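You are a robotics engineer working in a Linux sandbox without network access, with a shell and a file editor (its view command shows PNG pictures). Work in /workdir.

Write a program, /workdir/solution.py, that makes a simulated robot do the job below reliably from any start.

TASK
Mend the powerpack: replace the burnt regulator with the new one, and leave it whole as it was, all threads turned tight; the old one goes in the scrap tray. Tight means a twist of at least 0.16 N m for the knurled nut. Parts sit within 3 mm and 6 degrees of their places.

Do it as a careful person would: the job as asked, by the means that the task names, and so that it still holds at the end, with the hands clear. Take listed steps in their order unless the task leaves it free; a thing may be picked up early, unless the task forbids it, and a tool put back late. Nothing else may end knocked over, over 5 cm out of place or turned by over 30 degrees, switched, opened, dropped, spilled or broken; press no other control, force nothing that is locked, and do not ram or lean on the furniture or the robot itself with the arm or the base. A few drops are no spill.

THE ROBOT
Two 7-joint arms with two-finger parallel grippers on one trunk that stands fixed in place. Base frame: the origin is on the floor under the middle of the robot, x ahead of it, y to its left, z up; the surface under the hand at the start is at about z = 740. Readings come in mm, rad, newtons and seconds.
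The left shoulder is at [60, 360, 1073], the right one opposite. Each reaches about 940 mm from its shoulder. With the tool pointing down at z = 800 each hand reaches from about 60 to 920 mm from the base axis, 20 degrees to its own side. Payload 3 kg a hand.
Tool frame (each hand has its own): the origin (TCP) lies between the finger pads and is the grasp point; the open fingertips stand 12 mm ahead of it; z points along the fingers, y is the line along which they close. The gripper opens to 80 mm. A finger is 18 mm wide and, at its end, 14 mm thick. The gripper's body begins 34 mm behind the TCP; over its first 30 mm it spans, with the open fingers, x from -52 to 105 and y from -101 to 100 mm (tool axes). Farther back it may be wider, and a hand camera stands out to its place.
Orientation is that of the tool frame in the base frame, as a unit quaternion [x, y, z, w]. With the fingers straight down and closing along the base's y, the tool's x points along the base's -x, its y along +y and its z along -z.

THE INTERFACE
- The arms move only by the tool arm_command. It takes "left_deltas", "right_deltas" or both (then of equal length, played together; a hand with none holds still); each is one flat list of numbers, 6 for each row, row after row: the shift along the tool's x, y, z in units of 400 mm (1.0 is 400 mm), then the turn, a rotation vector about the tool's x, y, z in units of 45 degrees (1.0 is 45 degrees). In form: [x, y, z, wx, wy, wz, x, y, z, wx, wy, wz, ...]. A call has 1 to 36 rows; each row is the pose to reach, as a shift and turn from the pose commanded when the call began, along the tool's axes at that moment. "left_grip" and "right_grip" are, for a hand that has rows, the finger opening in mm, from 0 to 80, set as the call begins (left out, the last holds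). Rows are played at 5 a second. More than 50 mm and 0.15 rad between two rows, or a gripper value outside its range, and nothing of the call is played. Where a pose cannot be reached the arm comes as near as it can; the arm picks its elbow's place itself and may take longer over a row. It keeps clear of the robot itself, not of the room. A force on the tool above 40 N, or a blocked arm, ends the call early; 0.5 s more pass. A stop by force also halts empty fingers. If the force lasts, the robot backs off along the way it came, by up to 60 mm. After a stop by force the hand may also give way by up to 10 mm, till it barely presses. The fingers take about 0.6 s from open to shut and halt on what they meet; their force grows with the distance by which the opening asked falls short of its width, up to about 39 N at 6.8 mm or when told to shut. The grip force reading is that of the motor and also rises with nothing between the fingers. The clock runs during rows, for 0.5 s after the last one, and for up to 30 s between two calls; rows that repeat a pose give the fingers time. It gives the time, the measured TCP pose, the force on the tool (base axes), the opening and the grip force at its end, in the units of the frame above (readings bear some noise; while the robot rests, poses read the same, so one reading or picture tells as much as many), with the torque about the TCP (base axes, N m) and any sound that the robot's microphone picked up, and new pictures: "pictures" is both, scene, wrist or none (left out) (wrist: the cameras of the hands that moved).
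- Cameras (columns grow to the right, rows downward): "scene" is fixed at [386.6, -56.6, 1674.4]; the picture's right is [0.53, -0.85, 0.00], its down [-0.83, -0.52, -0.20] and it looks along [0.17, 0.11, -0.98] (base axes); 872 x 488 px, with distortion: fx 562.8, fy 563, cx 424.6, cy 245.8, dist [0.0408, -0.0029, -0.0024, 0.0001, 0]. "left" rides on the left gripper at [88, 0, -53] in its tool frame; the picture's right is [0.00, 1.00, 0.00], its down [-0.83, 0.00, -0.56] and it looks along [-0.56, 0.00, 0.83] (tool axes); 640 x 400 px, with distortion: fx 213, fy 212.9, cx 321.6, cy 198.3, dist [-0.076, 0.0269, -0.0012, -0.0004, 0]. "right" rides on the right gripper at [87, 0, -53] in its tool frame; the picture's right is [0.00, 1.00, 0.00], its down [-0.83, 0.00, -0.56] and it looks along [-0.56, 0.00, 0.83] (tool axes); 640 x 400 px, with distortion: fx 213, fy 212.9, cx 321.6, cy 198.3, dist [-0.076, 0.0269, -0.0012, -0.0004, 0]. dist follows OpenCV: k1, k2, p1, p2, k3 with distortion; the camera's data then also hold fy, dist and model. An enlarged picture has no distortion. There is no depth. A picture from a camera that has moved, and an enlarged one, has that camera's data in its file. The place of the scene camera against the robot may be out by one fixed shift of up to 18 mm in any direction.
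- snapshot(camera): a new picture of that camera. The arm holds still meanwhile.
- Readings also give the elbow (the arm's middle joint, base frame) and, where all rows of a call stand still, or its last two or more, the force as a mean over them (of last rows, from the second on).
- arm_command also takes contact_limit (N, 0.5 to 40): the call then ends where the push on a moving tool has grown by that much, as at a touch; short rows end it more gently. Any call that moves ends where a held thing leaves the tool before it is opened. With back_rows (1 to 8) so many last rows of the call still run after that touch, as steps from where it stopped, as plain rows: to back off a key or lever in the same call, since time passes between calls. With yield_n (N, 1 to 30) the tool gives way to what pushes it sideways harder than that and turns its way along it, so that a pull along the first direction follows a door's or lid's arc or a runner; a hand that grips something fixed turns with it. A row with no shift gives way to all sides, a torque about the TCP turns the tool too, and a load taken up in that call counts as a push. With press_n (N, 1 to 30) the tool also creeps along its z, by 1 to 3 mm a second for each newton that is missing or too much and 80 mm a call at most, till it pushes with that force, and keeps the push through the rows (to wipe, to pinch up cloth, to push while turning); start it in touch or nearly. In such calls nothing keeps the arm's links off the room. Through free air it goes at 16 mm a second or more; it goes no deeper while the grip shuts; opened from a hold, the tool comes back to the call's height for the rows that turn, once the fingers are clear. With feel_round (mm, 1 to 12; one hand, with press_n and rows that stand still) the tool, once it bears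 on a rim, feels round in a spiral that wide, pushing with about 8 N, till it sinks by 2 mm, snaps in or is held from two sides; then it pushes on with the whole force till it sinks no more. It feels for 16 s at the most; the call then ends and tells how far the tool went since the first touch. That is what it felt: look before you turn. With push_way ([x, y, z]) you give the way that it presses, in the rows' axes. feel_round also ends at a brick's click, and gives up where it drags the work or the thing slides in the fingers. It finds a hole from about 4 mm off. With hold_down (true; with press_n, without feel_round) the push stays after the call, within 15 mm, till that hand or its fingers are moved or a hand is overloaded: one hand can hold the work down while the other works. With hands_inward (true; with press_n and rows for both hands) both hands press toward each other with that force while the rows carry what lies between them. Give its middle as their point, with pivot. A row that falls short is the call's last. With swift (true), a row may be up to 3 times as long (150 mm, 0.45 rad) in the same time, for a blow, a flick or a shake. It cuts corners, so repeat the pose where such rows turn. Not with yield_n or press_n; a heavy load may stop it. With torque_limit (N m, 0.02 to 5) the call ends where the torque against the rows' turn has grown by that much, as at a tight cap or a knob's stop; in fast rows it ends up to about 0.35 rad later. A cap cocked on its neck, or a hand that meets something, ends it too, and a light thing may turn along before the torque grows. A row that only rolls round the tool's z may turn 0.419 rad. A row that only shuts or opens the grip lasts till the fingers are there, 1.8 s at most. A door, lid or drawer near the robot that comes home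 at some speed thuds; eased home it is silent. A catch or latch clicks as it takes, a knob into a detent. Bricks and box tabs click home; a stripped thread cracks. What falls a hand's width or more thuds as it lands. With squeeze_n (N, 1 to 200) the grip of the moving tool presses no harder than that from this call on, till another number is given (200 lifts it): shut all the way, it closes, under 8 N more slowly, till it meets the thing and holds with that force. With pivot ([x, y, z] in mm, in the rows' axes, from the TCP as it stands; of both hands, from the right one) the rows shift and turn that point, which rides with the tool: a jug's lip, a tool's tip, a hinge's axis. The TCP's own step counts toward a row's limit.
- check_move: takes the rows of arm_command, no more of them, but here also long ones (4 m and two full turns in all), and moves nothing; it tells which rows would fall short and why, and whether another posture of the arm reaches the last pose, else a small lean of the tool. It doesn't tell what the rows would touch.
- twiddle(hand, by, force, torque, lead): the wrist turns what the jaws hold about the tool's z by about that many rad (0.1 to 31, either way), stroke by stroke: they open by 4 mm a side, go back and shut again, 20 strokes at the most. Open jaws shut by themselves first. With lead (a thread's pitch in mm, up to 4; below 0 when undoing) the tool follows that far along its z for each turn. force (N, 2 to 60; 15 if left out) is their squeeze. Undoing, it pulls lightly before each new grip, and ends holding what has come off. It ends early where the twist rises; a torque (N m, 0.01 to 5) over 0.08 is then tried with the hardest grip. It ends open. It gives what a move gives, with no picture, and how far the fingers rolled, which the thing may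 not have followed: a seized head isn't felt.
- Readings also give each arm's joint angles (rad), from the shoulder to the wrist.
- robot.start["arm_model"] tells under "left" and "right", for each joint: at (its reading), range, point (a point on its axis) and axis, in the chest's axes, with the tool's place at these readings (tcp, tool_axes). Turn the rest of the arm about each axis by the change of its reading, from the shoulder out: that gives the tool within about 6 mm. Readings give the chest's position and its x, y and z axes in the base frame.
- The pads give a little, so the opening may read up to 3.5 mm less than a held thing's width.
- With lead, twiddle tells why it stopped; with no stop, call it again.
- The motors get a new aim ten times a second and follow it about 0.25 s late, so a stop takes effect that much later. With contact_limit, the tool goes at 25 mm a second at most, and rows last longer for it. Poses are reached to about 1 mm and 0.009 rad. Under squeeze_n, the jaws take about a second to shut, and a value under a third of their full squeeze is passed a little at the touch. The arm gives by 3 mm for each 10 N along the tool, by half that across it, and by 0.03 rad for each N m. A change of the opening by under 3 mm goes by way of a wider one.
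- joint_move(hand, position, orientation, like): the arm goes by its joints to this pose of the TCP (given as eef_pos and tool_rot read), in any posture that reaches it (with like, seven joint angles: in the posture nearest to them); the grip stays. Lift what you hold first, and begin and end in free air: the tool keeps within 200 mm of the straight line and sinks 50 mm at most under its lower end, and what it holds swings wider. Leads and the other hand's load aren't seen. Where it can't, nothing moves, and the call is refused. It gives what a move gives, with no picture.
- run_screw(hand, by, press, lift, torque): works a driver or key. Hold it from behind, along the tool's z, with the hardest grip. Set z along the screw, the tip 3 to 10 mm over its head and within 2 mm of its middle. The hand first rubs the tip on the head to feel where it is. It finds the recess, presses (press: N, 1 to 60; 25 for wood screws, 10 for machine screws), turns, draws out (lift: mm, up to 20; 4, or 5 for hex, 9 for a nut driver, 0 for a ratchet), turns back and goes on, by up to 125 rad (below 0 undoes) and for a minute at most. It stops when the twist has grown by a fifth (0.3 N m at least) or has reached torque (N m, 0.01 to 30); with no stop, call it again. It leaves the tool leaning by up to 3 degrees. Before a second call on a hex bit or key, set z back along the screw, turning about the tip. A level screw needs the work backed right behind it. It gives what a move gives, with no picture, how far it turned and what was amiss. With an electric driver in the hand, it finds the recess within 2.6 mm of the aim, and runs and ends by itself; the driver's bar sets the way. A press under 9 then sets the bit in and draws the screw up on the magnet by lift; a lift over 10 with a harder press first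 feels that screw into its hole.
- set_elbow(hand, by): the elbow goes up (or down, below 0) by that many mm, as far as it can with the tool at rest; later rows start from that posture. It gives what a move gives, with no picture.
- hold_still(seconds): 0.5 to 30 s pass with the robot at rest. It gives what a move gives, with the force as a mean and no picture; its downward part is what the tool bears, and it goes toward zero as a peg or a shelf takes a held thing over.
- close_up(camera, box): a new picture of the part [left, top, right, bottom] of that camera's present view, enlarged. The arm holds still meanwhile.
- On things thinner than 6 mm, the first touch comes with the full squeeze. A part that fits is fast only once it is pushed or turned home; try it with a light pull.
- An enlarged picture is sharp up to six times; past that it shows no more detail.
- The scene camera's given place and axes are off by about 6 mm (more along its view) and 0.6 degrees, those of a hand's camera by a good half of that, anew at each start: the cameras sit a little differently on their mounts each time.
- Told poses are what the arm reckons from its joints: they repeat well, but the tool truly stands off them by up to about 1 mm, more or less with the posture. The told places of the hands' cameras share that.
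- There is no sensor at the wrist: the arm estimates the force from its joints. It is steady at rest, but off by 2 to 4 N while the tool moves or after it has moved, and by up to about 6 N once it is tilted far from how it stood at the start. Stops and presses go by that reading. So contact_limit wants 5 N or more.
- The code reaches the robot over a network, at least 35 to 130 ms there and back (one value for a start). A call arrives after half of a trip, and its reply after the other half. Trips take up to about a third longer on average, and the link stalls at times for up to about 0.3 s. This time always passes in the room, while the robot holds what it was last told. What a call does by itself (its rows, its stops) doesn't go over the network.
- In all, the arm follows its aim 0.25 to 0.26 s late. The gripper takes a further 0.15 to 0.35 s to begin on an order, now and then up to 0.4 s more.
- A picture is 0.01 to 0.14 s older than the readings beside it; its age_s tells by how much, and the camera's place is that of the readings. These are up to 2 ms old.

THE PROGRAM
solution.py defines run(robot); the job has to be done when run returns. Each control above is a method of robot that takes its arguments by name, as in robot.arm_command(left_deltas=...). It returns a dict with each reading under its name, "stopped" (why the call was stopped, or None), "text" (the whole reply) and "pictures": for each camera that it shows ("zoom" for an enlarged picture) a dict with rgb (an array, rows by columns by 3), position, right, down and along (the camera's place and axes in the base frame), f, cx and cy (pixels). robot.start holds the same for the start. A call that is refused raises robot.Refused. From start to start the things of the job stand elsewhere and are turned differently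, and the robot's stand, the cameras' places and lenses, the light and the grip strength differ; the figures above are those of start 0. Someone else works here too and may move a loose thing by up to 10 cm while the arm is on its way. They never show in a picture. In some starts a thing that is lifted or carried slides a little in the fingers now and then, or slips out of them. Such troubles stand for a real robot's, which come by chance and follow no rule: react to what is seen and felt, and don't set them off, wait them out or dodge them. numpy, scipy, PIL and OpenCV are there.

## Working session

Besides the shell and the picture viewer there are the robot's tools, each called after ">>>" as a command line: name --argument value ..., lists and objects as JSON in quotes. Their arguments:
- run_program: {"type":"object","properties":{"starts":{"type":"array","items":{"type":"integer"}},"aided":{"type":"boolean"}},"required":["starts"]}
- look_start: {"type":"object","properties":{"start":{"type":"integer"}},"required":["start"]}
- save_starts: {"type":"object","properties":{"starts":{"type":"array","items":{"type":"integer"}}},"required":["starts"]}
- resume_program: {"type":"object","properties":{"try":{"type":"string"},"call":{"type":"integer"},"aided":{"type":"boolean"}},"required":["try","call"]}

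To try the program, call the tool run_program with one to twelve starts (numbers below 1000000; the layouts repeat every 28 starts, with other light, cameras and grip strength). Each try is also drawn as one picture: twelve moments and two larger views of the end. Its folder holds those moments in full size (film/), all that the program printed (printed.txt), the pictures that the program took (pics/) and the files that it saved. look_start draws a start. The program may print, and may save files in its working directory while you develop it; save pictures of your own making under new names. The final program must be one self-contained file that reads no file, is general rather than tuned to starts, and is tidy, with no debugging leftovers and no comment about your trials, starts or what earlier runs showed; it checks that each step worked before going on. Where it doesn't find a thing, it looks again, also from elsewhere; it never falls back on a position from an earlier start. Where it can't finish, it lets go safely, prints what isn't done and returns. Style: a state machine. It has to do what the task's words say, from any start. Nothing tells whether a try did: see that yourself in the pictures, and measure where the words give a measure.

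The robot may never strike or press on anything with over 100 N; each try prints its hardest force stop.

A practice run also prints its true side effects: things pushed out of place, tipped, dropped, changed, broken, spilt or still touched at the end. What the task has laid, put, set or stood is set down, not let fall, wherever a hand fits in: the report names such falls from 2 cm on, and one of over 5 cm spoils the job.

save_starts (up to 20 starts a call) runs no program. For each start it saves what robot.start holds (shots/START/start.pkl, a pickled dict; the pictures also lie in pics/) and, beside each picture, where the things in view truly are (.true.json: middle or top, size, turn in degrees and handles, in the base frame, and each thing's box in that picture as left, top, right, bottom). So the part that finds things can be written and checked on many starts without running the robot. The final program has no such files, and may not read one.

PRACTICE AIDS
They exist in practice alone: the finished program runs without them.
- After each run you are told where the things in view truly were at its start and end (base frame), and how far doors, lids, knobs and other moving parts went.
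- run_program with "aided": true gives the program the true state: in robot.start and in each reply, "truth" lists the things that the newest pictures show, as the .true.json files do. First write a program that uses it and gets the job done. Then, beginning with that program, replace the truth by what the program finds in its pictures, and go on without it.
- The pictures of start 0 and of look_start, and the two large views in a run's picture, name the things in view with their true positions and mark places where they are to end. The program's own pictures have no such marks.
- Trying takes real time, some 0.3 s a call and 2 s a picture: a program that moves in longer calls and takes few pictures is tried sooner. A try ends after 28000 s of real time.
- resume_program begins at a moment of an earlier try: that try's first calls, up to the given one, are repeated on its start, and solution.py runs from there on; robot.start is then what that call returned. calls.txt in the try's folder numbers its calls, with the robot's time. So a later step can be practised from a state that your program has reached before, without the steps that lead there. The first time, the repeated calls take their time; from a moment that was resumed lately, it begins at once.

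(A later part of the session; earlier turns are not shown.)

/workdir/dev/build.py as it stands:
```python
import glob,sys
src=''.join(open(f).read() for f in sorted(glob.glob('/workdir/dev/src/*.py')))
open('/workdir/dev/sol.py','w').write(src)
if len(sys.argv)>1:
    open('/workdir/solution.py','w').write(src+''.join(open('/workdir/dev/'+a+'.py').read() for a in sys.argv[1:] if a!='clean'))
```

```bash
cd /workdir; cat dev/src/50_plan.py
```

```text
# ---------------------------------------------------------------- planning

RELAY_COST = 12.0       # what it is worth to spare laying a thing down on its way
BRUSH_COST = 100.0      # and to spare a grasp in which a finger may brush something
TOPPLED = 30 * DEG      # a part that leans more has to be set upright first
MOST_LEAN = 51 * DEG    # of a hand that does so
WIDEST = 80             # opening of the fingers
NUT_OPENING = 32        # narrow enough for the fingers to pass the cover's vent
LONGEST_SHIFT = 42.0    # how far the pack may be moved to make room for the hand


@dataclass
class Grasp:
    arm: Arm
    hold: np.ndarray    # the tool's pose in the thing's frame, once the fingers are shut
    width: float        # of the thing between the shut fingers
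    opening: int = NUT_OPENING
    skew: float = 0.0   # how far the fingers turn the thing as they shut
    lean: float = 0.0   # how far the tool leans about the line that they shut along
    cost: float = 0.0

    @property
    def openings(self):
        """The fingers need room both where they come down and where they shut."""
        return self.opening, round(self.width)

    def tool(self, pose):
        """Where the open hand goes to take a thing at this pose."""
        return spun(pose @ self.hold, self.skew)


@dataclass
class Plan:
    grasp: Grasp = None
    goal: np.ndarray = None
    cost: float = math.inf
    relay: bool = False


@dataclass
class Strokes:
    arm: Arm = None
    first: float = 0.0  # the tool's heading where an undoing stroke begins
    last: float = 0.0   # and where it ends
    cost: float = math.inf


def is_upright(grasp):
    """Whether a grasp leans little enough for work on the pack."""
    return abs(grasp.lean) < 11 * DEG


class Scene:
    """What is known of the table and its things, and how the arms can get at them."""

    def __init__(self, arms):
        self.arms, self.table = arms, None
        self.base, self.cover, self.nut = make_base(), make_cover(), make_nut()
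        self.sink, self.tray = make_sink(), make_tray()
        self.old = make_regulator("burnt regulator", BROWN, LIGHTER, DARKER, DARKER)
        self.new = make_regulator("new regulator", BLUE, MORE_RED, -MORE_BLUE, BLUER)
        self.things = [self.base, self.old, self.new, self.sink, self.cover, self.nut, self.tray]
        for thing in (self.old, self.sink, self.cover, self.nut):
            thing.seated = True
        self.undone = 0.0       # the turns by which the nut is undone
        self.tried = []         # the held thing, wherever it could not be set down

    def seat_of(self, thing):
        raised = PITCH * max(self.undone, 0) if thing is self.nut else 0
        return shifted(self.base.pose @ make_pose(thing.seat), UP * raised)

    def anchor(self):
        """The part that shows where the pack stands."""
        return self.cover if self.cover.seated else self.base

    def grip_of_pack(self):
        """What the pack is carried by: its nut or, when open, the transformer on its base."""
        return self.nut if self.nut.seated else self.base

    def note(self, thing, pose):
        """Keep where a thing is; the pack takes its seated parts along."""
        if thing is self.anchor():
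            self.base.pose, self.base.lost = levelled(pose, TABLE_Z), False
            for part in self.things:
                if part.seated:
                    part.pose, part.lost = self.seat_of(part), False
        thing.pose, thing.lost = pose, False

    def others(self, thing):
        """The things to keep clear of, each where it was last seen, unless it has fallen since."""
        return [other for other in self.things
                if other.name != thing.name and other.pose is not None and not (other.lost and other.fallen)]

    def heights(self, thing):
        """Over the table, the heights at which a thing's foot may be."""
        if thing.seated:
            return [thing.seat[2]]
        return [0, thing.seat[2], thing.seat[2] + thing.entry] if thing.fallen else [0]

    def on_seat(self, thing):
        miss = offset(self.seat_of(thing), thing.pose)
        return np.linalg.norm(miss[:3]) < 2.5 and np.linalg.norm(miss[3:]) < 4 * DEG

    def in_tray(self, thing):
        corners = carry(inverse(self.tray.pose) @ thing.pose, thing.corners())
        return bool(np.all(np.abs(corners[:, :2]) < (66, 51)) and corners[:, 2].min() < 14)

    def on_table(self, thing):
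        return not thing.fallen and thing.pose[2, 3] < TABLE_Z + 2

    def settle(self, thing):
        """Judge whether a fallen thing has come to rest on its seat, or level on something."""
        if thing is self.nut and apart(thing.pose, self.seat_of(thing)) < 8:
            raised = thing.pose[2, 3] - TABLE_Z - thing.seat[2]
            self.undone = float(np.clip(raised / PITCH, 0, THREAD_TURNS))
            thing.seated, thing.fallen = True, False
        elif thing.seat and self.on_seat(thing):
            thing.seated, thing.fallen = True, False
        elif tilt_of(thing.pose) < (8 if thing.round else 3) * DEG:
            underside, floor = carry(thing.pose, thing.underside() * 0.7), TABLE_Z
            for other in self.others(thing):
                x, y, _ = carry(inverse(other.pose), underside).T
                for at_x, at_y, length, width, top in other.blocks:
                    if np.any((np.abs(x - at_x) < length / 2) & (np.abs(y - at_y) < width / 2)):
                        floor = max(floor, other.pose[2, 3] + top)
            if abs(thing.pose[2, 3] - floor) < 6:
                yaw = yaw_of(self.base.pose if thing.round else thing.pose)
                thing.pose, thing.fallen = flat_pose(*thing.pose[:2, 3], floor, yaw), False

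    def wall_cost(self, points):
        wall = self.table.to_wall(points).min()
        return math.inf if wall < 4 else (max(18 - wall, 0) / 3) ** 2

    def tightness(self, points, thing):
        """A cost that grows as the points near the wall or other things, and is infinite if they touch."""
        gap = min(room(points, self.others(thing)), HEIGHT_WORTH * (points[:, 2].min() - TABLE_Z))
        return math.inf if gap < 0 else self.wall_cost(points) + max(6 - gap, 0) + BRUSH_COST * (gap < 1.5)

    def effort(self, arm, tool, openings, thing):
        """The cost of a tool pose for the arm, and for the hand at the worst of these openings."""
        strain = float(arm.strain(tool))
        if strain == math.inf:
            return strain
        return strain + max(self.tightness(arm.hull(tool, opening), thing) for opening in openings)

    @lru_cache
    def grasps(self, thing):
        """Ways to hold a thing from above: turned, skewed to its sides or leaning."""
        x, z, length, width = thing.handle
        own = replace(thing, pose=np.eye(4))
        turns, skews = (range(0, 360, 15), [0]) if thing.round else (range(0, 360, 90), range(-30, 31, 15))
        found = []
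        for turn, skew, lean in product(turns, skews, (0, -10, 10, -20, 20, -30, 30)):
            dip = 9 * math.sin(abs(lean) * DEG) - 12 * (1 - math.cos(lean * DEG))
            hold = tool_down((x, 0, z + dip), turn * DEG) @ make_pose(turn=(0, lean * DEG, 0))
            lengthwise = turn % 180 == 90 and not thing.round
            between, beside = (length, width) if lengthwise else (width, length)
            opening = round(between * math.cos(skew * DEG) + beside * math.sin(abs(skew) * DEG) + 9)
            cost = 0.4 * abs(lean) + abs(skew) + 7 * lengthwise + (turn != 0) * abs(x) / 25
            found += [Grasp(arm, hold, between, opening, skew * DEG, lean * DEG, cost) for arm in self.arms
                      if room(arm.hull(spun(hold, skew * DEG), opening), [own]) > 1.5]
        return found

    def table_spots(self, thing, reserved=()):
        """Poses on the table for a thing, with costs that keep it handy and out of the way."""
        places = self.table.grid(16).reshape(-1, 3)
        yaws = yaw_of(thing.pose) + np.arange(0, 360, 15) * DEG
        poses = poses_at(places, [flat_pose(0, 0, 0, yaw) for yaw in yaws])
        length, width, height = thing.size
        points = carry_all(poses, box_points(spaced(length / 2, 30), spaced(width / 2, 30), [0]))
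        rim = self.table.to_rim(points).min(1)
        costs = np.where(rim > 25, (np.maximum(70 - rim, 0) / 20) ** 2, np.inf)
        costs += (np.maximum(125 - self.table.to_wall(poses[:, :3, 3]), 0) / 20) ** 2
        costs += np.linalg.norm(poses[:, :2, 3] - thing.pose[:2, 3], axis=1) / 100
        for other in (*self.others(thing), *self.tried, *reserved):
            if not other.seated:
                gap = room(points, [replace(other, blocks=[(0, 0, *other.size)])])
                wanted = 85 if (height > 50) != (other.size[2] > 50) else 50
                costs += np.where(gap > 18, (np.maximum(wanted - gap, 0) / 15) ** 2, np.inf)
        return poses[np.isfinite(costs)], costs[np.isfinite(costs)]

    def nut_spots(self, nut):
        """Table spots that leave the best one to the cover, which is harder to place."""
        plan = self.plan(self.cover, self.table_spots(self.cover), is_upright)
        return self.table_spots(nut, [replace(self.cover, pose=plan.goal, seated=False)])

    def tray_spots(self, thing):
        """Poses in the tray, level or tipped towards a shoulder so that a hand reaches further."""
        places = carry(self.tray.pose, box_points(spaced(36, 9), spaced(21, 7), [4]))
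        poses, costs = [], []
        for arm, lean in [(self.arms[0], 0), *product(self.arms, (8, 16, 24))]:
            axis = np.cross(UP, arm.shoulder - self.tray.pose[:3, 3])
            tipped = make_pose(turn=axis / np.linalg.norm(axis) * lean * DEG)
            some = poses_at(places, [tipped @ spun(self.tray.pose, turn * DEG) for turn in range(0, 360, 15)])
            corners = carry(inverse(self.tray.pose), carry_all(some, thing.corners()))
            some[:, 2, 3] += 4 - corners[..., 2].min(1)
            spare = np.min((62, 47) - np.abs(corners[..., :2]), (1, 2))
            poses.append(some[spare > 7])
            costs.append(0.15 * lean + (np.maximum(28 - spare[spare > 7], 0) / 10) ** 2)
        return np.vstack(poses), np.concatenate(costs)

    def seat_spots(self, thing):
        turns = range(0, 360, 15) if thing.round else [0]
        return np.array([spun(self.seat_of(thing), turn * DEG) for turn in turns]), np.zeros(len(turns))

    def takes(self, thing):
        """The grasps that can take a thing where it lies, with what that costs."""
        grasps = [replace(grasp, cost=grasp.cost + 3 * grasp.arm.parked
                          + self.effort(grasp.arm, grasp.tool(thing.pose), grasp.openings, thing))
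                  for grasp in self.grasps(thing) if not (thing.seated and grasp.skew)]
        return [grasp for grasp in grasps if grasp.cost < math.inf]

    def cheapest(self, thing, grasps, goals, costs, extra=lambda k: 0):
        """The best pair of a grasp and a goal; extra gives a further cost of the k-th goal."""
        best = Plan()
        for grasp in sorted(grasps, key=lambda grasp: grasp.cost):
            if grasp.cost + costs.min(initial=np.inf) >= best.cost:
                break
            tools = goals @ grasp.hold
            totals = grasp.cost + costs + grasp.arm.strain(tools)
            for k in np.argsort(totals)[:400]:
                if totals[k] >= best.cost:
                    break
                total = totals[k] + self.tightness(grasp.arm.hull(tools[k], grasp.width + 9), thing)
                if total < best.cost and total + extra(k) < best.cost:
                    best = Plan(grasp, goals[k], total + extra(k))
        return best

    def resting_place(self, arm, spots):
        """The best of the spots for what the arm holds."""
        grasp = Grasp(arm, inverse(arm.held), arm.width)
        goal = self.cheapest(arm.load, [grasp], *spots).goal
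        if goal is None:
            raise Setback(f"there is no place for the {arm.load.name}")
        return goal

    def plan(self, thing, spots, suits):
        """How to bring a thing to one of the spots by a grasp that suits, or else to a handier place."""
        takes = [grasp for grasp in self.takes(thing) if is_upright(grasp) or not thing.seated]
        direct = self.cheapest(thing, filter(suits, takes), *spots)
        if direct.cost < RELAY_COST:
            return direct
        stops, costs = self.table_spots(thing)
        seconds = [grasp for grasp in self.grasps(thing) if is_upright(grasp) and not grasp.skew and suits(grasp)]
        onward = np.array([self.cheapest(thing, [grasp], *spots).cost + grasp.arm.strain(stops @ grasp.hold)
                           for grasp in seconds])

        @lru_cache(None)
        def cramped(k):
            grasp = seconds[np.argmin(onward[:, k])]
            return self.tightness(grasp.arm.hull(stops[k] @ grasp.hold, grasp.opening), thing)

        relay = self.cheapest(thing, takes, stops, costs + onward.min(0) + RELAY_COST, cramped)
        best = min(direct, replace(relay, relay=True), key=lambda plan: plan.cost)
        if best.grasp is None:
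            raise Setback(f"no hand can move the {thing.name} from where it lies")
        return best

    def tipping(self, thing, top):
        """How to tip a toppled part, whose top points that way, towards upright; or else to turn it round."""
        takes, ways = self.takes(thing), []
        for grasp, angle in product(takes, np.arange(-80, 81, 5) * DEG):
            turn = make_pose(turn=grasp.hold[:3, 1] * angle)
            turn = shifted(turn, UP * (1 - carry(turn, thing.edges.at)[:, 2].min()))
            # Once past its balance it falls the rest of the way, and most easily about its longest side.
            left = math.acos(np.clip(turn[2, :3] @ top, -1, 1))
            balance = math.atan2(sum(thing.size[:2]) - grasp.width, thing.size[2])
            gains = left < 25 * DEG or (abs(angle) > balance + 4 * DEG and math.cos(left) > top[2] + 0.2)
            if (gains and not grasp.skew and abs(grasp.lean + angle) < MOST_LEAN
                    and grasp.arm.hull(turn @ grasp.hold, grasp.opening)[:, 2].min() > 1):
                ways.append((replace(grasp, cost=grasp.cost + 2 * max(left / DEG, 25) - grasp.width), turn))
        (spots, costs), best = self.table_spots(thing), Plan()
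        for grasp, turn in sorted(ways, key=lambda way: way[0].cost):
            if grasp.cost + costs.min(initial=np.inf) < best.cost:
                best = min(best, self.cheapest(thing, [grasp], spots @ turn, costs), key=lambda plan: plan.cost)
        if best.grasp is None:
            best = self.cheapest(thing, takes, spots, costs + 40 * spots[:, :3, 0] @ thing.pose[:3, 0])
        if best.grasp is None:
            raise Setback(f"no hand can turn the {thing.name} over where it lies")
        return best

    def strokes(self):
        """The best way to turn the nut."""
        place = carry(self.seat_of(self.nut), (0, 0, self.nut.handle[1]))
        best = Strokes()
        for arm in self.arms:
            x, y, _ = arm.shoulder - place
            yaws = math.atan2(y, x) + np.arange(*arm.rolls, 5 * DEG)
            costs = [self.effort(arm, tool_down(place, yaw), [NUT_OPENING], self.nut) for yaw in yaws]
            for first, steps in product(range(len(yaws)), range(6, 32)):
                cost = max(costs[first:first + steps + 1]) + 200 / steps + 2 * arm.parked
                if first + steps < len(yaws) and cost < best.cost:
                    best = Strokes(arm, yaws[first], yaws[first + steps], cost)
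        return best

    def handiness(self):
        """What the hardest work on the pack costs where it stands: the regulator and the nut."""
        swap = min(grasp.arm.strain(tool) + self.wall_cost(grasp.arm.hull(tool, grasp.opening))
                   for grasp in self.grasps(self.old) if grasp.cost < 2
                   for tool in [grasp.tool(self.seat_of(self.old))])
        return swap + self.strokes().cost

    def best_place(self, places, cost, most):
        """Of these poses of the pack, each with a price, the best one that it can be moved to; or None."""
        anchor, now, best = self.anchor(), self.base.pose, None
        stood, loose = anchor.pose, [thing for thing in self.others(self.base) if not thing.seated]
        for pose, price in places:
            way = carry_all(np.array(path(now, pose, 15)), self.base.underside())
            gaps = room(way, loose)
            if price < most and gaps.min() > 1 and gaps[-1] > 8 and self.table.to_rim(way[-1]).min() > 8:
                self.note(anchor, pose @ inverse(now) @ stood)
                total = price + cost()
                if total < most:
                    most, best = total, pose
        self.note(anchor, stood)
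        return best

    def roomier_place(self, home):
        """A pose of the pack near its home that lets the hands in, or None if it stands well enough."""
        most, off_wall = self.handiness() - 8, yaw_of(self.table.pose) - math.pi / 2
        places = [(shifted(spun(home, spin * DEG), heading(off_wall + turn * DEG) * by), (by + abs(spin)) / 10)
                  for turn, by, spin in product(range(-75, 76, 25), (14, 28, LONGEST_SHIFT), (0, -15, 15))]
        return self.best_place(places, self.handiness, most) if most >= 16 else None

    def place_off(self, part):
        """A pose of the pack that lets a hand get at a part beside it."""
        def cost():
            takes = self.takes(part)
            return min(grasp.cost for grasp in takes) + self.handiness() if takes else math.inf

        places = [(shifted(self.base.pose, heading(turn * DEG) * by), by / 4)
                  for by, turn in product(range(30, 181, 30), range(0, 360, 20))]
        goal = self.best_place(places, cost, math.inf)
        if goal is None:
            raise Setback(f"no room can be made round the {part.name}")
        return goal

    def pack_grasp(self, goal):
        """The grasp by which the pack is best moved to this pose."""
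        grip = self.grip_of_pack()

        def cost(grasp):
            tool = goal @ inverse(self.base.pose) @ grip.pose @ grasp.hold
            return grasp.cost + grasp.arm.strain(tool) + self.wall_cost(grasp.arm.hull(tool, grasp.opening))

        grasp = min((grasp for grasp in self.takes(grip) if not grasp.skew), key=cost, default=None)
        if grasp is None or cost(grasp) == math.inf:
            raise Setback("no hand can move the pack from where it stands")
        return grasp

    def lookout(self, arm, along):
        """A tool pose high over the table, that share of the way from its middle to its end."""
        place = carry(self.table.pose, (along * self.table.half[0], -80, 240))
        x, y, _ = arm.shoulder - place
        return arm.drawn_in(tool_down(place, math.atan2(y, x)), WRIST_EASY - 30)

    def vantage(self, thing):
        """An arm and its tool pose for a close and clear view of the thing."""
        middle = carry(thing.pose, thing.middle)

        def cost(view):
            arm, tool = view
            sight = np.linspace(middle, (tool @ arm.mount)[:3, 3], 12)[1:]
            return (arm.strain(tool) + 3 * arm.parked + self.wall_cost(arm.hull(tool, WIDEST))
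                    + max(15 - room(sight, self.others(thing)), 0) + math.dist(tool[:2, 3], middle[:2]) / 5)

        views = [(arm, arm.drawn_in(tool_down(middle + UP * 95, turn * DEG), WRIST_EASY))
                 for arm in self.arms for turn in range(0, 360, 20)]
        view = min(views, key=cost)
        if cost(view) == math.inf:
            raise Setback(f"the {thing.name} lies out of reach")
        return view
```

```bash
cd /workdir; cat dev/src/60_crew.py
```

```text
# ---------------------------------------------------------------- handling things

TRAVEL_Z = TABLE_Z + 95     # clear of all that stands on the table
HOVER = 70.0                # over a grasp, the height from which the camera has a good view
NEAR = 22.0                 # and the height at which the fingertips just clear the thing
ELBOW_ROOM = 200.0          # what the elbow is to keep off the wall
SURE = 0.5                  # the share of a thing's edges that has to match
SURER = 0.6                 # and of one that may lie any way up
FIRM, HARDEST = 25, 200     # squeezes

# How a held thing may stray in the tool's axes; the nut lies in the grooves of the pads.
IN_HAND = (6, 0.3, 6, 0.01, 0.15, 0.01)
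IN_GROOVES = (0.15, 0.15, 6, 0.005, 0.02, 0.005)

# Where else a part is tried that does not go on its seat, in the base's axes.
FEELERS = ((0, 0), (-0.9, 0), (0.9, 0), (0, -0.9), (0, 0.9), (0, 0))


class Crew:
    """Both arms at the table: they look, pick up, lay down and seat."""

    def __init__(self, robot):
        self.robot = robot
        self.arms = [Arm(robot, hand) for hand in ("left", "right")]
        self.scene = Scene(self.arms)
        self.home = None        # the pose that the pack was moved away from

    # ------------------------------------------------------------ getting about

    @staticmethod
    def must(arm, arrived, doing):
        if not arrived:
            raise Setback(f"the {arm.hand} arm stopped {doing}: {arm.reading['stopped'] or 'out of reach'}")

    @staticmethod
    def above(arm, tool):
        """The tool pose raised till hand and load clear all that is on the table."""
        return shifted(tool, UP * max(TRAVEL_Z - arm.bulk(tool)[:, 2].min(), 0))

    def hover(self, arm, tool):
        return self.above(arm, shifted(tool, UP * HOVER))

    def fly(self, arm, goal, grip=None):
        """Go up, then across, clear of the wall and within reach, to a goal in free air."""
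        table, start = self.scene.table, self.above(arm, arm.aim)
        if start[2, 3] > arm.aim[2, 3] + 4:
            self.must(arm, arm.move(start, 20), "rising")

        def wall(tool):
            return table.to_wall(arm.bulk(tool)).min()

        keep, poses = min(wall(start), wall(goal), 25), [arm.aim]
        reach = max(arm.posture(start)[0], arm.posture(goal)[0], WRIST_EASY)
        for pose in path(start, goal, 30, spin=arm.spin_between(start, goal)):
            pose = arm.drawn_in(self.above(arm, pose), reach)
            pose = shifted(pose, table.pose[:3, 1] * min(wall(pose) - keep, 0))
            poses += path(poses[-1], pose, 45, 0.145)
        del poses[0]
        while poses:
            count = self.mind_elbow(arm)
            self.must(arm, arm.play(poses[:count], grip), "on its way")
            poses, grip = poses[count:], None
        self.mind_elbow(arm)

    def mind_elbow(self, arm):
        """Raise an elbow that has swung out towards the wall; gives for how many rows it is safe now."""
        if self.scene.table.to_wall(arm.elbow) < ELBOW_ROOM:
            arm.raise_elbow()
        return max(int(self.scene.table.to_wall(arm.elbow) - ELBOW_ROOM) // 12, 5)

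    def park(self, arm):
        self.fly(arm, tool_down((305, 271 * arm.side, 1150), -arm.side * 150 * DEG))
        arm.raise_elbow()
        arm.parked = True

    def travel(self, arm, goal, grip=None):
        """Fly to a goal, with the other arm out of the way."""
        for other in self.arms:
            if other is not arm and not other.parked:
                self.park(other)
        arm.parked = False
        if arm.twisted:
            self.fly(arm, self.scene.lookout(arm, 0))
            arm.untwist()
        self.fly(arm, goal, grip)

    # ------------------------------------------------------------ looking

    def overview(self):
        """The view of the scene camera."""
        picture = self.robot.snapshot(camera="scene")["pictures"]["scene"]
        return View(picture, camera_pose(picture))

    def glance(self, arm, thing, pose, doubt):
        """The fit of a thing within doubt (mm) of this pose, from an enlarged picture, or None."""
        picture = arm.zoom(carry(pose, thing.corners(doubt + 3)))
        fit = picture and match(arm.view(picture), thing, pose, doubt)
        return fit if fit and fit.share >= SURE and fit.matched >= 16 else None

    def examine(self, arm, thing, pose):
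        """The fit of a fallen part near this pose, whichever way up it lies, or None."""
        picture = arm.zoom(carry(pose, thing.corners(14)))
        fit = picture and recognise(arm.view(picture), thing, pose)
        sound = fit and fit.share >= SURER and fit.matched >= 16
        return fit if sound and room(carry(fit.pose, thing.core()), self.scene.others(thing)) > INSIDE else None

    def spot(self, views, thing):
        """Fits of a thing in the arms' present views, up to the first one that convinces."""
        scene, fits = self.scene, []
        found = [(score, guess, arm) for arm, view in views.items() for foot in scene.heights(thing)
                 for score, guess in sightings(view, thing, scene.table, foot, scene.others(thing))]
        for _, guess, arm in sorted(found, key=lambda sighting: -sighting[0])[:7]:
            if thing.twofold and thing.pose is not None and guess[:3, 0] @ thing.pose[:3, 0] < 0:
                guess = spun(guess, math.pi)
            tumbled = thing.fallen and thing.solid
            fit = self.examine(arm, thing, guess) if tumbled else self.glance(arm, thing, guess, 12)
            if fit:
                fits.append(fit)
                if fit.convincing:
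                    break
        return fits

    def find(self, thing, views=None):
        """Seek a thing from where the hands are, and then from one lookout after another."""
        thing.lost = True
        lookouts = [(arm, tool) for arm in sorted(self.arms, key=lambda arm: arm.parked)
                    for tool in (self.scene.lookout(arm, along) for along in (0, 0.55, -0.55))
                    if arm.strain(tool) < math.inf]
        fits = self.spot(views or {arm: arm.snapshot() for arm in self.arms if not arm.parked}, thing)
        for arm, tool in lookouts:
            if any(fit.convincing or not thing.fallen for fit in fits):
                break
            self.travel(arm, tool)
            fits += self.spot({arm: arm.snapshot()}, thing)
        if not fits:
            thing.fallen = bool(thing.seat) and not thing.seated
            raise Setback(f"the {thing.name} is nowhere to be seen")
        self.scene.note(thing, max(fits, key=lambda fit: (fit.convincing, fit.merit)).pose)

    def locate(self, thing):
        """Find a thing that was lost, and see from close by how a fallen one lies."""
        if thing.lost:
            self.find(thing)
        if thing.fallen:
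            arm, tool = self.scene.vantage(thing)
            self.travel(arm, tool, WIDEST)
            fit = thing.solid and self.examine(arm, thing, thing.pose)
            if fit:
                thing.pose = fit.pose
            if tilt_of(thing.pose) < TOPPLED:
                self.watch(arm, thing, 3 if fit else 8)
                self.scene.settle(thing)

    def review(self):
        """See anew where the loose things lie."""
        for thing in self.scene.others(self.scene.base):
            if not (thing.seated or thing.fallen or thing.lost):
                self.find(thing)

    def watch(self, arm, thing, doubt):
        """Bring a thing's pose up to date; where it is gone, find it and begin the step anew."""
        fit = self.glance(arm, thing, thing.pose, doubt)
        if fit is None:
            if thing in self.scene.things:
                self.find(self.scene.anchor() if thing.seated else thing)
            raise Setback(f"the {thing.name} was not where it had been seen")
        self.scene.note(thing, fit.pose)

    def check_load(self, arm):
        """Measure how the held thing sits in the fingers; False if the picture leaves that open."""
        thing = arm.load
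        if not arm.holds():
            raise Setback(f"the {thing.name} has slipped from the fingers")
        view = arm.view(arm.zoom(carry(arm.pose @ arm.held, thing.corners(9))), load_hidden=False)
        grooved = thing is self.scene.nut
        aside, leans = ([0], [0]) if grooved else (spaced(9, 1.5), range(-18, 19, 3))
        starts = [view.tool @ make_pose(shift, (0, lean * DEG, 0))
                  for shift in box_points(aside, [0], np.arange(-6, 15, 1.5)) for lean in leans]
        fit = view.best_fit(thing.edges.moved(arm.held), view.tool, starts, IN_GROOVES if grooved else IN_HAND)
        if fit.share >= SURE:
            arm.held = inverse(view.tool) @ fit.pose @ arm.held
        return fit.share >= SURE

    # ------------------------------------------------------------ picking up and letting go

    def reach_for(self, thing, grasp):
        """Bring the open fingers round a thing."""
        arm, scene, planned = grasp.arm, self.scene, thing.pose
        self.travel(arm, self.hover(arm, grasp.tool(planned)), grasp.opening)
        if thing.seated and thing is not scene.anchor():
            self.watch(arm, scene.anchor(), 8)
        self.watch(arm, thing, 8)
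        tool = grasp.tool(thing.pose)
        if planned[:3, 0] @ thing.pose[:3, 0] < 0.8 or scene.effort(arm, tool, grasp.openings, thing) == math.inf:
            raise Setback(f"the {thing.name} lies otherwise than was planned for")
        self.must(arm, arm.move(shifted(tool, UP * NEAR), 15), "coming down")
        self.watch(arm, thing, 2)
        tool = grasp.tool(thing.pose)
        over = shifted(tool, UP * NEAR)
        self.must(arm, arm.play([over] + path(over, tool, 5), contact_limit=8), f"at the {thing.name}")

    @staticmethod
    def grip(arm, thing, width, squeeze):
        arm.set_fingers(0, squeeze_n=squeeze)
        if not -3.5 < arm.gap - width < 2:
            raise Setback(f"the fingers did not close on the {thing.name}")

    def take(self, thing, grasp):
        """Lift the thing that is between the fingers, and see that it came along."""
        arm = grasp.arm
        self.grip(arm, thing, grasp.width, HARDEST if thing is self.scene.cover else FIRM)
        arm.load, arm.held, arm.width = thing, inverse(grasp.hold), arm.gap
        down, guided = arm.aim, 6 if self.scene.on_table(thing) else thing.entry + 4
        if not arm.rise(guided, 5, contact_limit=12, free=False) and arm.holds():
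            arm.load = None
            arm.move(down, 5, contact_limit=20, free=False)
            raise Setback(f"the {thing.name} does not come free")
        thing.seated = thing.fallen = False
        self.must(arm, arm.move(self.above(arm, arm.aim), 20), f"lifting the {thing.name}")
        self.check_load(arm)

    def fetch(self, thing, spots, suits):
        """Take up a thing by a grasp that suits one of its spots; gives the arm and that spot."""
        scene = self.scene
        for _ in range(3):
            plan = scene.plan(thing, spots(thing), suits)
            arm, goal = plan.grasp.arm, plan.goal
            if spots == scene.seat_spots and not plan.relay and not thing.fallen:
                # The pack is measured now, by the same hand, while that is still empty.
                stood = scene.base.pose
                self.travel(arm, self.hover(arm, goal @ plan.grasp.hold), plan.grasp.opening)
                self.watch(arm, scene.anchor(), 8)
                goal = scene.base.pose @ inverse(stood) @ goal
            self.reach_for(thing, plan.grasp)
            self.take(thing, plan.grasp)
            if not plan.relay:
                return arm, goal
            self.lay(arm, goal)
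        raise Setback(f"no grasp suits the {thing.name}")

    def release(self, arm):
        """Open the fingers and draw the hand up and off."""
        if arm.shut:
            arm.set_fingers(round(arm.gap + 9))
        arm.load = None
        self.must(arm, arm.rise(NEAR, 8, contact_limit=10), "leaving")
        self.must(arm, arm.move(self.above(arm, shifted(arm.aim, UP * (HOVER - NEAR))), 25), "leaving")

    def let_go(self):
        """Leave both hands empty and clear of the table; what they hold is set down."""
        for arm in self.arms:
            thing = arm.load
            if thing:
                thing.pose = arm.pose @ arm.held
                if arm.holds():
                    self.lay(arm, self.scene.resting_place(arm, self.scene.table_spots(thing)))
                else:
                    arm.load, thing.lost, thing.fallen = None, True, True
                    arm.set_fingers(round(arm.gap + 9))
            if self.above(arm, arm.aim)[2, 3] > arm.aim[2, 3] + 4:
                self.release(arm)

    # ------------------------------------------------------------ putting down

    def descend(self, arm, goal, height):
        """Bring the held thing down to that height over its goal, and measure it again."""
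        tool = goal @ inverse(arm.held)
        over = at_height(tool, arm.aim[2, 3])
        poses = path(arm.aim, over, 10) + path(over, shifted(tool, UP * height), 5)
        self.must(arm, arm.play(poses, contact_limit=8), f"lowering the {arm.load.name}")
        self.check_load(arm)

    @staticmethod
    def touch_down(arm, goal, height, push):
        """From that height, let the held thing down till it bears; gives how far over its goal it is."""
        tool = goal @ inverse(arm.held)
        over = shifted(tool, UP * height)
        arm.play(path(arm.aim, over, 5) + path(over, shifted(tool, UP * -3.5), 1.5), contact_limit=push, free=False)
        if not arm.holds():
            raise Setback(f"the {arm.load.name} has slipped from the fingers")
        arm.aim = arm.pose
        return arm.pose[2, 3] - tool[2, 3]

    def set_down(self, arm, goal):
        """Bring the held thing to a goal on the table or in the tray, and let go once it bears."""
        thing = arm.load
        self.travel(arm, self.above(arm, goal @ inverse(arm.held)))
        self.check_load(arm)
        self.scene.tried.append(replace(thing, pose=goal))
        self.descend(arm, goal, 6)
        if self.touch_down(arm, goal, 6, 6) > 4:
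            raise Setback(f"something is in the way of the {thing.name}")
        self.scene.tried.clear()
        thing.pose = levelled(goal, carry(goal, thing.underside())[:, 2].min())
        self.release(arm)

    def lay(self, arm, goal):
        """Set the held thing down, and see that it stays there."""
        thing = arm.load
        self.set_down(arm, goal)
        self.watch(arm, thing, 8)

    def insert(self, arm, goal, caught=lambda: True):
        """Bring the held part down on its seat; caught is a further test that it is there."""
        thing, anchor = arm.load, self.scene.anchor()
        self.travel(arm, self.hover(arm, goal @ inverse(arm.held)))
        known = self.check_load(arm) or thing.round
        if not known or carry(arm.held, (thing.handle[0], 0, thing.size[2]))[2] > 7:
            raise Setback(f"the {thing.name} does not sit well enough in the fingers")
        if thing is not self.scene.cover:
            seen = self.glance(arm, anchor, anchor.pose, 3)
            if seen is None or apart(seen.pose, anchor.pose) > 4:
                raise Setback("the pack has been moved")
        clear = thing.entry + 4
        self.descend(arm, goal, clear)
        for feeler in FEELERS:
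            aside = self.scene.base.pose[:3, :2] @ feeler
            height = self.touch_down(arm, shifted(goal, aside), clear, 9)
            self.check_load(arm)
            if height < 2 and tilt_of(arm.pose @ arm.held) < 3 * DEG and caught():
                return
            self.must(arm, arm.rise(clear - height, 5, free=False), f"lifting the {thing.name}")
            self.check_load(arm)
        raise Setback(f"the {thing.name} does not go on its seat")

    # ------------------------------------------------------------ making things handy

    def move_pack(self, goal, within):
        """Carry the pack just off the table, till it stands that near the goal."""
        scene, grip, anchor = self.scene, self.scene.grip_of_pack(), self.scene.anchor()
        while np.linalg.norm(offset(scene.base.pose, goal) * (1, 1, 0, 0, 0, 40)) > within:
            grasp = scene.pack_grasp(goal)
            arm = grasp.arm
            self.reach_for(grip, grasp)
            self.grip(arm, grip, grasp.width, HARDEST)
            if self.home is None:
                self.home = scene.base.pose
            start, end = arm.aim, goal @ inverse(scene.base.pose) @ arm.aim
            self.must(arm, arm.rise(12, 2, free=False), "lifting the pack")
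            arm.play(path(arm.aim, shifted(end, UP * 12), 4, 0.03), free=False)
            arm.rise(start[2, 3] - 5 - arm.aim[2, 3], 1.5, contact_limit=10, free=False)
            scene.note(anchor, arm.pose @ inverse(start) @ anchor.pose)
            self.release(arm)
            self.watch(arm, anchor, 8)
            within += 1.5

    def clear_way(self, part):
        """Where no hand gets at a loose part, move cover and pack off it; tells whether that was needed."""
        scene, cover = self.scene, self.scene.cover
        if part.seated or part is cover or scene.takes(part):
            return False
        if cover.seated or room(carry(part.pose, part.corners()), [cover]) < 90:
            clearing = replace(part, size=(190, 190, 60))
            self.lay(*self.fetch(cover, lambda thing: scene.table_spots(thing, [clearing]), is_upright))
        if not scene.takes(part):
            self.move_pack(scene.place_off(part), 6)
        return True

    def make_ready(self, thing):
        """Locate a part and make it fit to be taken; a toppled one is tipped from face to face."""
        scene = self.scene
        for _ in range(6):
            self.locate(thing)
            if tilt_of(thing.pose) < TOPPLED:
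                if self.clear_way(thing):
                    self.lay(*self.fetch(thing, scene.table_spots, lambda grasp: True))
                return
            if not thing.solid:
                break
            lying, top = thing.as_it_lies()
            scene.settle(lying)
            self.clear_way(lying)
            thing.lost = True
            plan = scene.tipping(lying, top)
            self.reach_for(lying, plan.grasp)
            self.take(lying, plan.grasp)
            self.set_down(plan.grasp.arm, plan.goal)
        raise Setback(f"the {thing.name} does not come upright")
```

```bash
cd /workdir; cat dev/src/70_job.py
```

```text
# ---------------------------------------------------------------- the job

TIGHT = 0.3             # N m: the twist to which the nut is turned, well over what counts as tight
LEAST_TIGHT = 0.2       # and what will do where the fingers slip before that
LAST_NIP = 15 * DEG     # a further turn, which makes up for the doubt in the twist's reading
MOST_SETBACKS = 9       # in any one state


class State(Enum):
    """The steps of the job, in their order."""
    SURVEY = "find the table and the things on it"
    MAKE_ROOM = "draw the pack off the wall if the hands need the room"
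    UNDO_NUT = "undo the nut and lay it aside"
    LIFT_COVER = "lay the cover aside"
    LIFT_SINK = "lay the heat sink aside"
    SCRAP_OLD = "put the burnt regulator in the scrap tray"
    FIT_NEW = "seat the new regulator"
    FIT_SINK = "seat the heat sink"
    FIT_COVER = "seat the cover"
    START_NUT = "start the nut on its thread"
    TIGHTEN_NUT = "turn the nut tight"
    PUT_BACK = "put the pack back where it stood"
    WITHDRAW = "take the hands clear"
    DONE = "nothing"

    def onward(self):
        """This state and those after it."""
        states = list(State)
        return states[states.index(self):]


class Job(Crew):
    """One method for each state; it ends well or raises a Setback."""

    def survey(self):
        scene = self.scene
        unsure = [arm for arm in self.arms if not arm.calibrate()]
        views = {arm: arm.snapshot() for arm in self.arms}
        scene.table = Table.find(views.values()) or Table.find([self.overview()])
        if scene.table is None:
            raise Setback("the table is not in sight")
        for arm in unsure:
            self.travel(arm, scene.lookout(arm, 0))
            arm.calibrate()
        for thing in (scene.cover, scene.new, scene.tray):
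            self.find(thing, None if any(arm.parked for arm in self.arms) else views)

    def make_room(self):
        goal = self.scene.roomier_place(self.scene.base.pose if self.home is None else self.home)
        if goal is not None:
            self.move_pack(goal, 6)

    def undo_nut(self):
        scene, nut = self.scene, self.scene.nut
        self.make_ready(nut)
        if not nut.seated:
            self.lay_aside(nut, scene.nut_spots)
            return
        arm, sweep = self.reach_for_nut(undoing=True)
        while True:
            self.stroke(arm, -sweep, HARDEST if scene.undone < 0.3 else FIRM, 0.4)
            if scene.undone > THREAD_TURNS - 1.5 and self.nut_is_free(arm):
                break
            if scene.undone > 3 * THREAD_TURNS:
                raise Setback("the nut does not come off")
            self.swing_back(arm, sweep)
        scene.undone = THREAD_TURNS
        hold = tool_down((0, 0, nut.handle[1]), 0)
        nut.pose = arm.aim @ inverse(hold)
        self.take(nut, Grasp(arm, hold, arm.gap))
        self.lay(arm, scene.resting_place(arm, scene.nut_spots(nut)))

    def lift_cover(self):
        self.lay_aside(self.scene.cover, self.scene.table_spots)

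    def lift_sink(self):
        self.lay_aside(self.scene.sink, self.scene.table_spots)

    def scrap_old(self):
        scene, old, tray = self.scene, self.scene.old, self.scene.tray
        self.locate(tray)
        self.locate(old)
        # One that has slipped into the tray is set down anew only where that is easy.
        easy = tilt_of(old.pose) < TOPPLED and any(grasp.cost < BRUSH_COST for grasp in scene.takes(old))
        if easy or not scene.in_tray(old):
            self.make_ready(old)
            arm, goal = self.fetch(old, scene.tray_spots, lambda grasp: True)
            goal = inverse(tray.pose) @ goal
            self.travel(arm, self.above(arm, tray.pose @ goal @ inverse(arm.held)))
            self.watch(arm, tray, 12)
            self.lay(arm, tray.pose @ goal)
            self.watch(arm, tray, 4)
        if not scene.in_tray(old):
            raise Setback("the burnt regulator is not in the tray")
        scene.things.remove(old)

    def fit_new(self):
        self.fit(self.scene.new)

    def fit_sink(self):
        self.fit(self.scene.sink)

    def fit_cover(self):
        self.fit(self.scene.cover)

    def start_nut(self):
        scene, nut = self.scene, self.scene.nut
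        self.make_ready(nut)
        if nut.seated:
            # It has slipped on to its stud, and may sit cocked there.
            self.undo_nut()
        self.fit(scene.cover)       # in case it had to come off for the hand to get at the nut
        scene.undone = THREAD_TURNS
        strokes = self.strokes()
        arm, goal = self.fetch(nut, scene.seat_spots, lambda grasp: grasp.arm is strokes.arm and not grasp.lean)
        sweep = strokes.last - strokes.first

        def takes_thread():
            arm.roll(sweep, 0.14, press_n=4, free=False)
            if arm.holds() and not self.nut_is_free(arm):
                return True
            arm.roll(-sweep, free=False)
            return False

        self.insert(arm, spun(goal, strokes.last - yaw_of(goal @ inverse(arm.held))), takes_thread)
        nut.seated, scene.undone = True, THREAD_TURNS - sweep / math.tau
        self.release(arm)

    def tighten_nut(self):
        scene = self.scene
        arm, sweep = self.reach_for_nut(undoing=False)
        while scene.undone > 0:
            turned = self.stroke(arm, min(sweep, math.tau * scene.undone + 0.1), FIRM, 0.3, 0.25)
            self.swing_back(arm, -turned)
            if turned < 0.1:
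                break
        self.twist_home(arm, sweep)

    def put_back(self):
        if self.home is not None:
            self.move_pack(self.home, 1.5)
            if self.scene.strokes().arm:
                self.twist_home(*self.reach_for_nut(undoing=False))

    def withdraw(self):
        for arm in self.arms:
            if self.scene.table and not arm.parked:
                self.park(arm)

    # ------------------------------------------------------------ what the states share

    def lay_aside(self, part, spots):
        self.make_ready(part)
        if not self.scene.on_table(part):
            self.lay(*self.fetch(part, spots, is_upright))

    def fit(self, part):
        scene = self.scene
        self.make_ready(part)
        if part.seated:
            return
        arm, goal = self.fetch(part, scene.seat_spots, is_upright)
        self.insert(arm, goal)
        part.pose, part.fallen = goal, True
        self.release(arm)
        self.watch(arm, part, 3)
        scene.settle(part)
        if not part.seated:
            raise Setback(f"the {part.name} is not on its seat")

    # ------------------------------------------------------------ the nut on its stud

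    def strokes(self):
        strokes = self.scene.strokes()
        if strokes.arm is None:
            raise Setback("no hand can turn the nut where the pack stands")
        return strokes

    def reach_for_nut(self, undoing):
        """Bring the open fingers round the nut, ready for a stroke; gives the arm and its sweep."""
        nut, strokes = self.scene.nut, self.strokes()
        nut.pose = self.scene.seat_of(nut)
        hold = tool_down((0, 0, nut.handle[1]), (strokes.first if undoing else strokes.last) - yaw_of(nut.pose))
        self.reach_for(nut, Grasp(strokes.arm, hold, nut.handle[3]))
        return strokes.arm, strokes.last - strokes.first

    def stroke(self, arm, angle, squeeze, turn, torque=None):
        """Grip the nut and turn it in rows of that turn, up to the torque; gives how far it went."""
        self.grip(arm, self.scene.nut, self.scene.nut.handle[3], squeeze)
        before = arm.aim
        arm.roll(angle, turn, free=False, **({"torque_limit": torque} if torque else {}))
        turned = offset(before, arm.aim)[5]
        self.scene.undone -= turned / math.tau
        return turned

    def swing_back(self, arm, angle):
        """Open the fingers, turn them back round the nut and follow it along its thread."""
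        scene, nut = self.scene, self.scene.nut
        arm.set_fingers(NUT_OPENING)
        self.must(arm, arm.roll(angle), "turning back")
        place = (*nut.pose[:2, 3], scene.seat_of(nut)[2, 3] + nut.handle[1])
        self.must(arm, arm.move(tool_down(place, yaw_of(arm.aim))), "at the nut")

    @staticmethod
    def nut_is_free(arm):
        """Pull lightly at the gripped nut; a free one stays raised."""
        before = arm.pose[2, 3]
        arm.rise(2.2, free=False)
        if arm.pose[2, 3] - before > 1.3:
            return True
        arm.rise(-2.2, free=False)
        return False

    def twist_home(self, arm, sweep):
        """Turn the nut slowly with the hardest grip, till three times running the twist rises to tight."""
        sweep, twist, stops = min(sweep, 60 * DEG), TIGHT, 0
        for _ in range(20):
            turned = self.stroke(arm, sweep, HARDEST, 0.04, twist)
            stops = stops + 1 if "torque" in (arm.reading["stopped"] or "") else 0
            self.swing_back(arm, -turned)
            if stops == 3:
                self.swing_back(arm, -self.stroke(arm, LAST_NIP, HARDEST, 0.04, twist + 0.15))
                self.scene.undone = 0
                self.release(arm)
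                return
            if not stops and self.scene.undone < -0.25:
                twist = max(twist - 0.04, LEAST_TIGHT)
        raise Setback("the nut does not get tight")


def run(robot):
    job, state, setbacks = Job(robot), State.SURVEY, 0
    while state is not State.DONE and setbacks <= MOST_SETBACKS + 2:
        try:
            if setbacks:
                job.let_go()
            if setbacks >= MOST_SETBACKS:
                job.withdraw()
                break
            if setbacks >= 2:
                job.review()
            getattr(job, state.name.lower())()
            state, setbacks = state.onward()[1], 0
        except (Setback, robot.Refused) as setback:
            print(f"Setback while trying to {state.value}: {setback}.")
            setbacks += 1
    if state is State.DONE:
        print("The powerpack is mended.")
    else:
        print("Not done:", "; ".join(step.value for step in state.onward()[:-1]) + ".")
```

```bash
cd /workdir; python3 dev/build.py hook hemmed; python3 -c "import ast;ast.parse(open('solution.py').read())"; cat dev/sum.py
```

```text
import sys,glob,re
for d in sys.argv[1:]:
    try: L=open(d+'/log.txt').read().split('\n')
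    except FileNotFoundError: print(d,'no log'); continue
    print('###',d.split('/')[-1],L[-2][:60]); st=''; el=999; sh={}
    for l in L:
        if '=====' in l: st=l.split()[3]
        m=re.search(r'ELBOW (-?\d+)',l)
        if m: el=min(el,int(m.group(1)))
        show=False
        if any(k in l for k in('SETBACK','TRUTH','REFUSED','Traceback','Error','leant','JOINT_MOVE','crack')): show=True
        if 'roomier [' in l or 'RELAY' in l or ('calibrate' in l and 'True share 1.00' not in l and 'True share 0.9' not in l): show=True
        if 'STOP' in l and "'contact_limit': 6" not in l and "'contact_limit': 9" not in l and not(" 12 {'contact_limit': 10" in l) and 'torque grew' not in l: show=True
        m=re.search(r'lower (.*) height (-?[\d.]+)',l)
        if m and abs(float(m.group(2)))>1.2 and not(m.group(1)=='knurled nut' and 5.3<float(m.group(2))<6.9): show=True
        m=re.search(r'(glance|load) .* share ([\d.]+)/(\d+)',l)
        if m and (float(m.group(2))<0.65 or int(m.group(3))<25): show=True
        m=re.search(r'(glance|load) .*ERR \[(\S+) (\S+) (\S+)\] yaw (\S+) tilt (\S+)/',l)
        if m and float(m.group(6))<1.5 and (max(abs(float(m.group(2))),abs(float(m.group(3))))>2.6 or abs(float(m.group(4)))>2.2 or abs(float(m.group(5)))>1.5): show=True
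        m=re.search(r'load .* step \[(\S+) (\S+) (\S+)\] \[\S+ (\S+)',l)
        if m and 'glance' not in l and (abs(float(m.group(3)))>6 or abs(float(m.group(4)))>6): show=True
        if show and ('SURVEY' in st or 'scrap tray' in l) and 'glance' in l and 'NONE' not in l: show=False
        if show: print('  ',st[:10],re.sub(r"'(left|right)_grip'","g",' '.join(l.split()[1:])).replace("'contact_limit'","cl").replace('stopped in row','row')[:210])
    print('   elbow',el,'set_elbow',sum('SET_ELBOW' in l for l in L))
```

>>> run_program --starts '[1,2,5,8]' --aided true

```text
start 1: the program ran to its end; ended at 1002 s after 805 calls; force stops 0; side effects: none; picture: runs/038_start1/film.png
truly, at the start (base frame, mm): powerpack base middle [638.0, -39.0, 776.0], turned -177.0 degrees; new regulator middle [394.0, 18.0, 748.0], turned -143.0 degrees; powerpack cover middle [638.0, -39.0, 785.0], turned -177.0 degrees; knurled nut middle [652.0, -38.0, 812.0], turned -177.0 degrees; scrap top [503.0, 105.0, 744.0], turned -131.0 degrees; scrap tray middle [503.0, 105.0, 752.0], turned -131.0 degrees
truly, at the end (base frame, mm): powerpack base middle [707.0, 26.0, 776.0], turned -177.0 degrees; powerpack cover middle [707.0, 27.0, 785.0], turned -177.0 degrees; knurled nut middle [455.0, -46.0, 747.0], turned -120.0 degrees; burnt regulator middle [502.0, 105.0, 752.0], turned -131.0 degrees; scrap top [503.0, 105.0, 744.0], turned -131.0 degrees
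Setback while trying to lay the cover aside: the left arm stopped lowering the cover: stopped in row 9 (left hand): the held thing left the tool; the commanded pose is now the measured one.
Setback while trying to seat the heat sink: the powerpack base was not where it had been seen.
Setback while trying to seat the cover: the cover was not where it had been seen.
Setback while trying to start the nut on its thread: no hand can move the knurled nut from where it lies.
Setback while trying to start the nut on its thread: the left arm stopped lifting the cover: stopped in row 2 (left hand): the held thing left the tool; the commanded pose is now the measured one.
Setback while trying to start the nut on its thread: no hand can move the knurled nut from where it lies.
Setback while trying to start the nut on its thread: no hand can move the knurled nut from where it lies.
Setback while trying to start the nut on its thread: no hand can move the knurled nut from where it lies.
Setback while trying to start the nut on its thread: no hand can move the knurled nut from where it lies.
Setback while trying to start the nut on its thread: no hand can move the knurled nut from where it lies.
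Setback while trying to start the nut on its thread: no hand can move the knurled nut from where it lies.
Setback while trying to start the nut on its thread: no hand can move the knurled nut from where it lies.
Not done: start the nut on its thread; turn the nut tight; put the pack back where it stood; take the hands clear.

start 2: the program ran to its end; ended at 421 s after 450 calls; force stops 0; side effects: none; picture: runs/038_start2/film.png
truly, at the start (base frame, mm): powerpack base middle [715.0, -18.0, 776.0], turned -141.0 degrees; new regulator middle [542.0, -29.0, 748.0], turned -128.0 degrees; powerpack cover middle [715.0, -18.0, 785.0], turned -141.0 degrees; knurled nut middle [726.0, -9.0, 812.0], turned -141.0 degrees; scrap top [859.0, 124.0, 744.0], turned -135.0 degrees; scrap tray middle [859.0, 124.0, 752.0], turned -135.0 degrees
truly, at the end (base frame, mm): powerpack base middle [714.0, -17.0, 776.0], turned -141.0 degrees; new regulator middle [542.0, -29.0, 748.0], turned -128.0 degrees; heat sink middle [578.0, -128.0, 751.0], turned 129.0 degrees; powerpack cover middle [680.0, -206.0, 773.0], turned -141.0 degrees; knurled nut middle [487.0, -105.0, 747.0], turned 174.0 degrees; burnt regulator middle [851.0, 121.0, 752.0], turned 134.0 degrees; scrap top [859.0, 124.0, 744.0], turned -135.0 degrees
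Setback while trying to put the burnt regulator in the scrap tray: the burnt regulator has slipped from the fingers.
Setback while trying to seat the new regulator: the fingers did not close on the powerpack base.
Setback while trying to seat the new regulator: the fingers did not close on the powerpack base.
Setback while trying to seat the new regulator: the fingers did not close on the powerpack base.
Setback while trying to seat the new regulator: the fingers did not close on the powerpack base.
Setback while trying to seat the new regulator: the fingers did not close on the powerpack base.
Setback while trying to seat the new regulator: the fingers did not close on the powerpack base.
Setback while trying to seat the new regulator: the fingers did not close on the powerpack base.
Setback while trying to seat the new regulator: the fingers did not close on the powerpack base.
Setback while trying to seat the new regulator: the fingers did not close on the powerpack base.
Not done: seat the new regulator; seat the heat sink; seat the cover; start the nut on its thread; turn the nut tight; put the pack back where it stood; take the hands clear.

start 5: the program ran to its end; ended at 349 s after 322 calls; force stops 0; side effects: none; picture: runs/038_start5/film.png
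truly, at the start (base frame, mm): powerpack base middle [729.0, -59.0, 776.0], turned -150.0 degrees; new regulator middle [596.0, -151.0, 748.0], turned -89.0 degrees; powerpack cover middle [729.0, -59.0, 785.0], turned -150.0 degrees; knurled nut middle [741.0, -52.0, 812.0], turned -150.0 degrees; scrap top [859.0, 124.0, 744.0], turned -135.0 degrees
truly, at the end (base frame, mm): powerpack base middle [745.0, -34.0, 776.0], turned -150.0 degrees; new regulator middle [706.0, -58.0, 769.0], turned -149.0 degrees; heat sink middle [499.0, -120.0, 751.0], turned -135.0 degrees; powerpack cover middle [656.0, 62.0, 773.0], turned -135.0 degrees; knurled nut middle [624.0, -244.0, 747.0], turned 128.0 degrees; burnt regulator middle [844.0, 111.0, 752.0], turned 134.0 degrees; scrap top [859.0, 124.0, 744.0], turned -135.0 degrees
Setback while trying to seat the heat sink: no room can be made round the heat sink.
Setback while trying to seat the heat sink: no room can be made round the heat sink.
Setback while trying to seat the heat sink: no room can be made round the heat sink.
Setback while trying to seat the heat sink: no room can be made round the heat sink.
Setback while trying to seat the heat sink: no room can be made round the heat sink.
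Setback while trying to seat the heat sink: no room can be made round the heat sink.
Setback while trying to seat the heat sink: no room can be made round the heat sink.
Setback while trying to seat the heat sink: no room can be made round the heat sink.
Setback while trying to seat the heat sink: no room can be made round the heat sink.
Not done: seat the heat sink; seat the cover; start the nut on its thread; turn the nut tight; put the pack back where it stood; take the hands clear.

start 8: the program ran to its end; ended at 353 s after 348 calls; force stops 0; side effects: none; picture: runs/038_start8/film.png
truly, at the start (base frame, mm): powerpack base middle [624.0, -116.0, 776.0], turned -130.0 degrees; new regulator middle [440.0, -28.0, 748.0], turned 142.0 degrees; powerpack cover middle [624.0, -116.0, 785.0], turned -130.0 degrees; knurled nut middle [633.0, -105.0, 812.0], turned -130.0 degrees; scrap top [564.0, 56.0, 744.0], turned -44.0 degrees; scrap tray middle [564.0, 56.0, 752.0], turned -44.0 degrees
truly, at the end (base frame, mm): powerpack base middle [595.0, -86.0, 776.0], turned -146.0 degrees; new regulator middle [440.0, -28.0, 748.0], turned 142.0 degrees; heat sink middle [730.0, 335.0, 751.0], turned 140.0 degrees; powerpack cover middle [777.0, 153.0, 773.0], turned 154.0 degrees; knurled nut middle [584.0, 188.0, 747.0], turned -128.0 degrees; burnt regulator middle [562.0, 57.0, 752.0], turned 136.0 degrees; scrap top [564.0, 56.0, 744.0], turned -44.0 degrees
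Setback while trying to seat the new regulator: no hand can move the pack from where it stands.
Setback while trying to seat the new regulator: no hand can move the pack from where it stands.
Setback while trying to seat the new regulator: no hand can move the pack from where it stands.
Setback while trying to seat the new regulator: no hand can move the pack from where it stands.
Setback while trying to seat the new regulator: no hand can move the pack from where it stands.
Setback while trying to seat the new regulator: no hand can move the pack from where it stands.
Setback while trying to seat the new regulator: no hand can move the pack from where it stands.
Setback while trying to seat the new regulator: no hand can move the pack from where it stands.
Setback while trying to seat the new regulator: no hand can move the pack from where it stands.
Not done: seat the new regulator; seat the heat sink; seat the cover; start the nut on its thread; turn the nut tight; put the pack back where it stood; take the hands clear.
```

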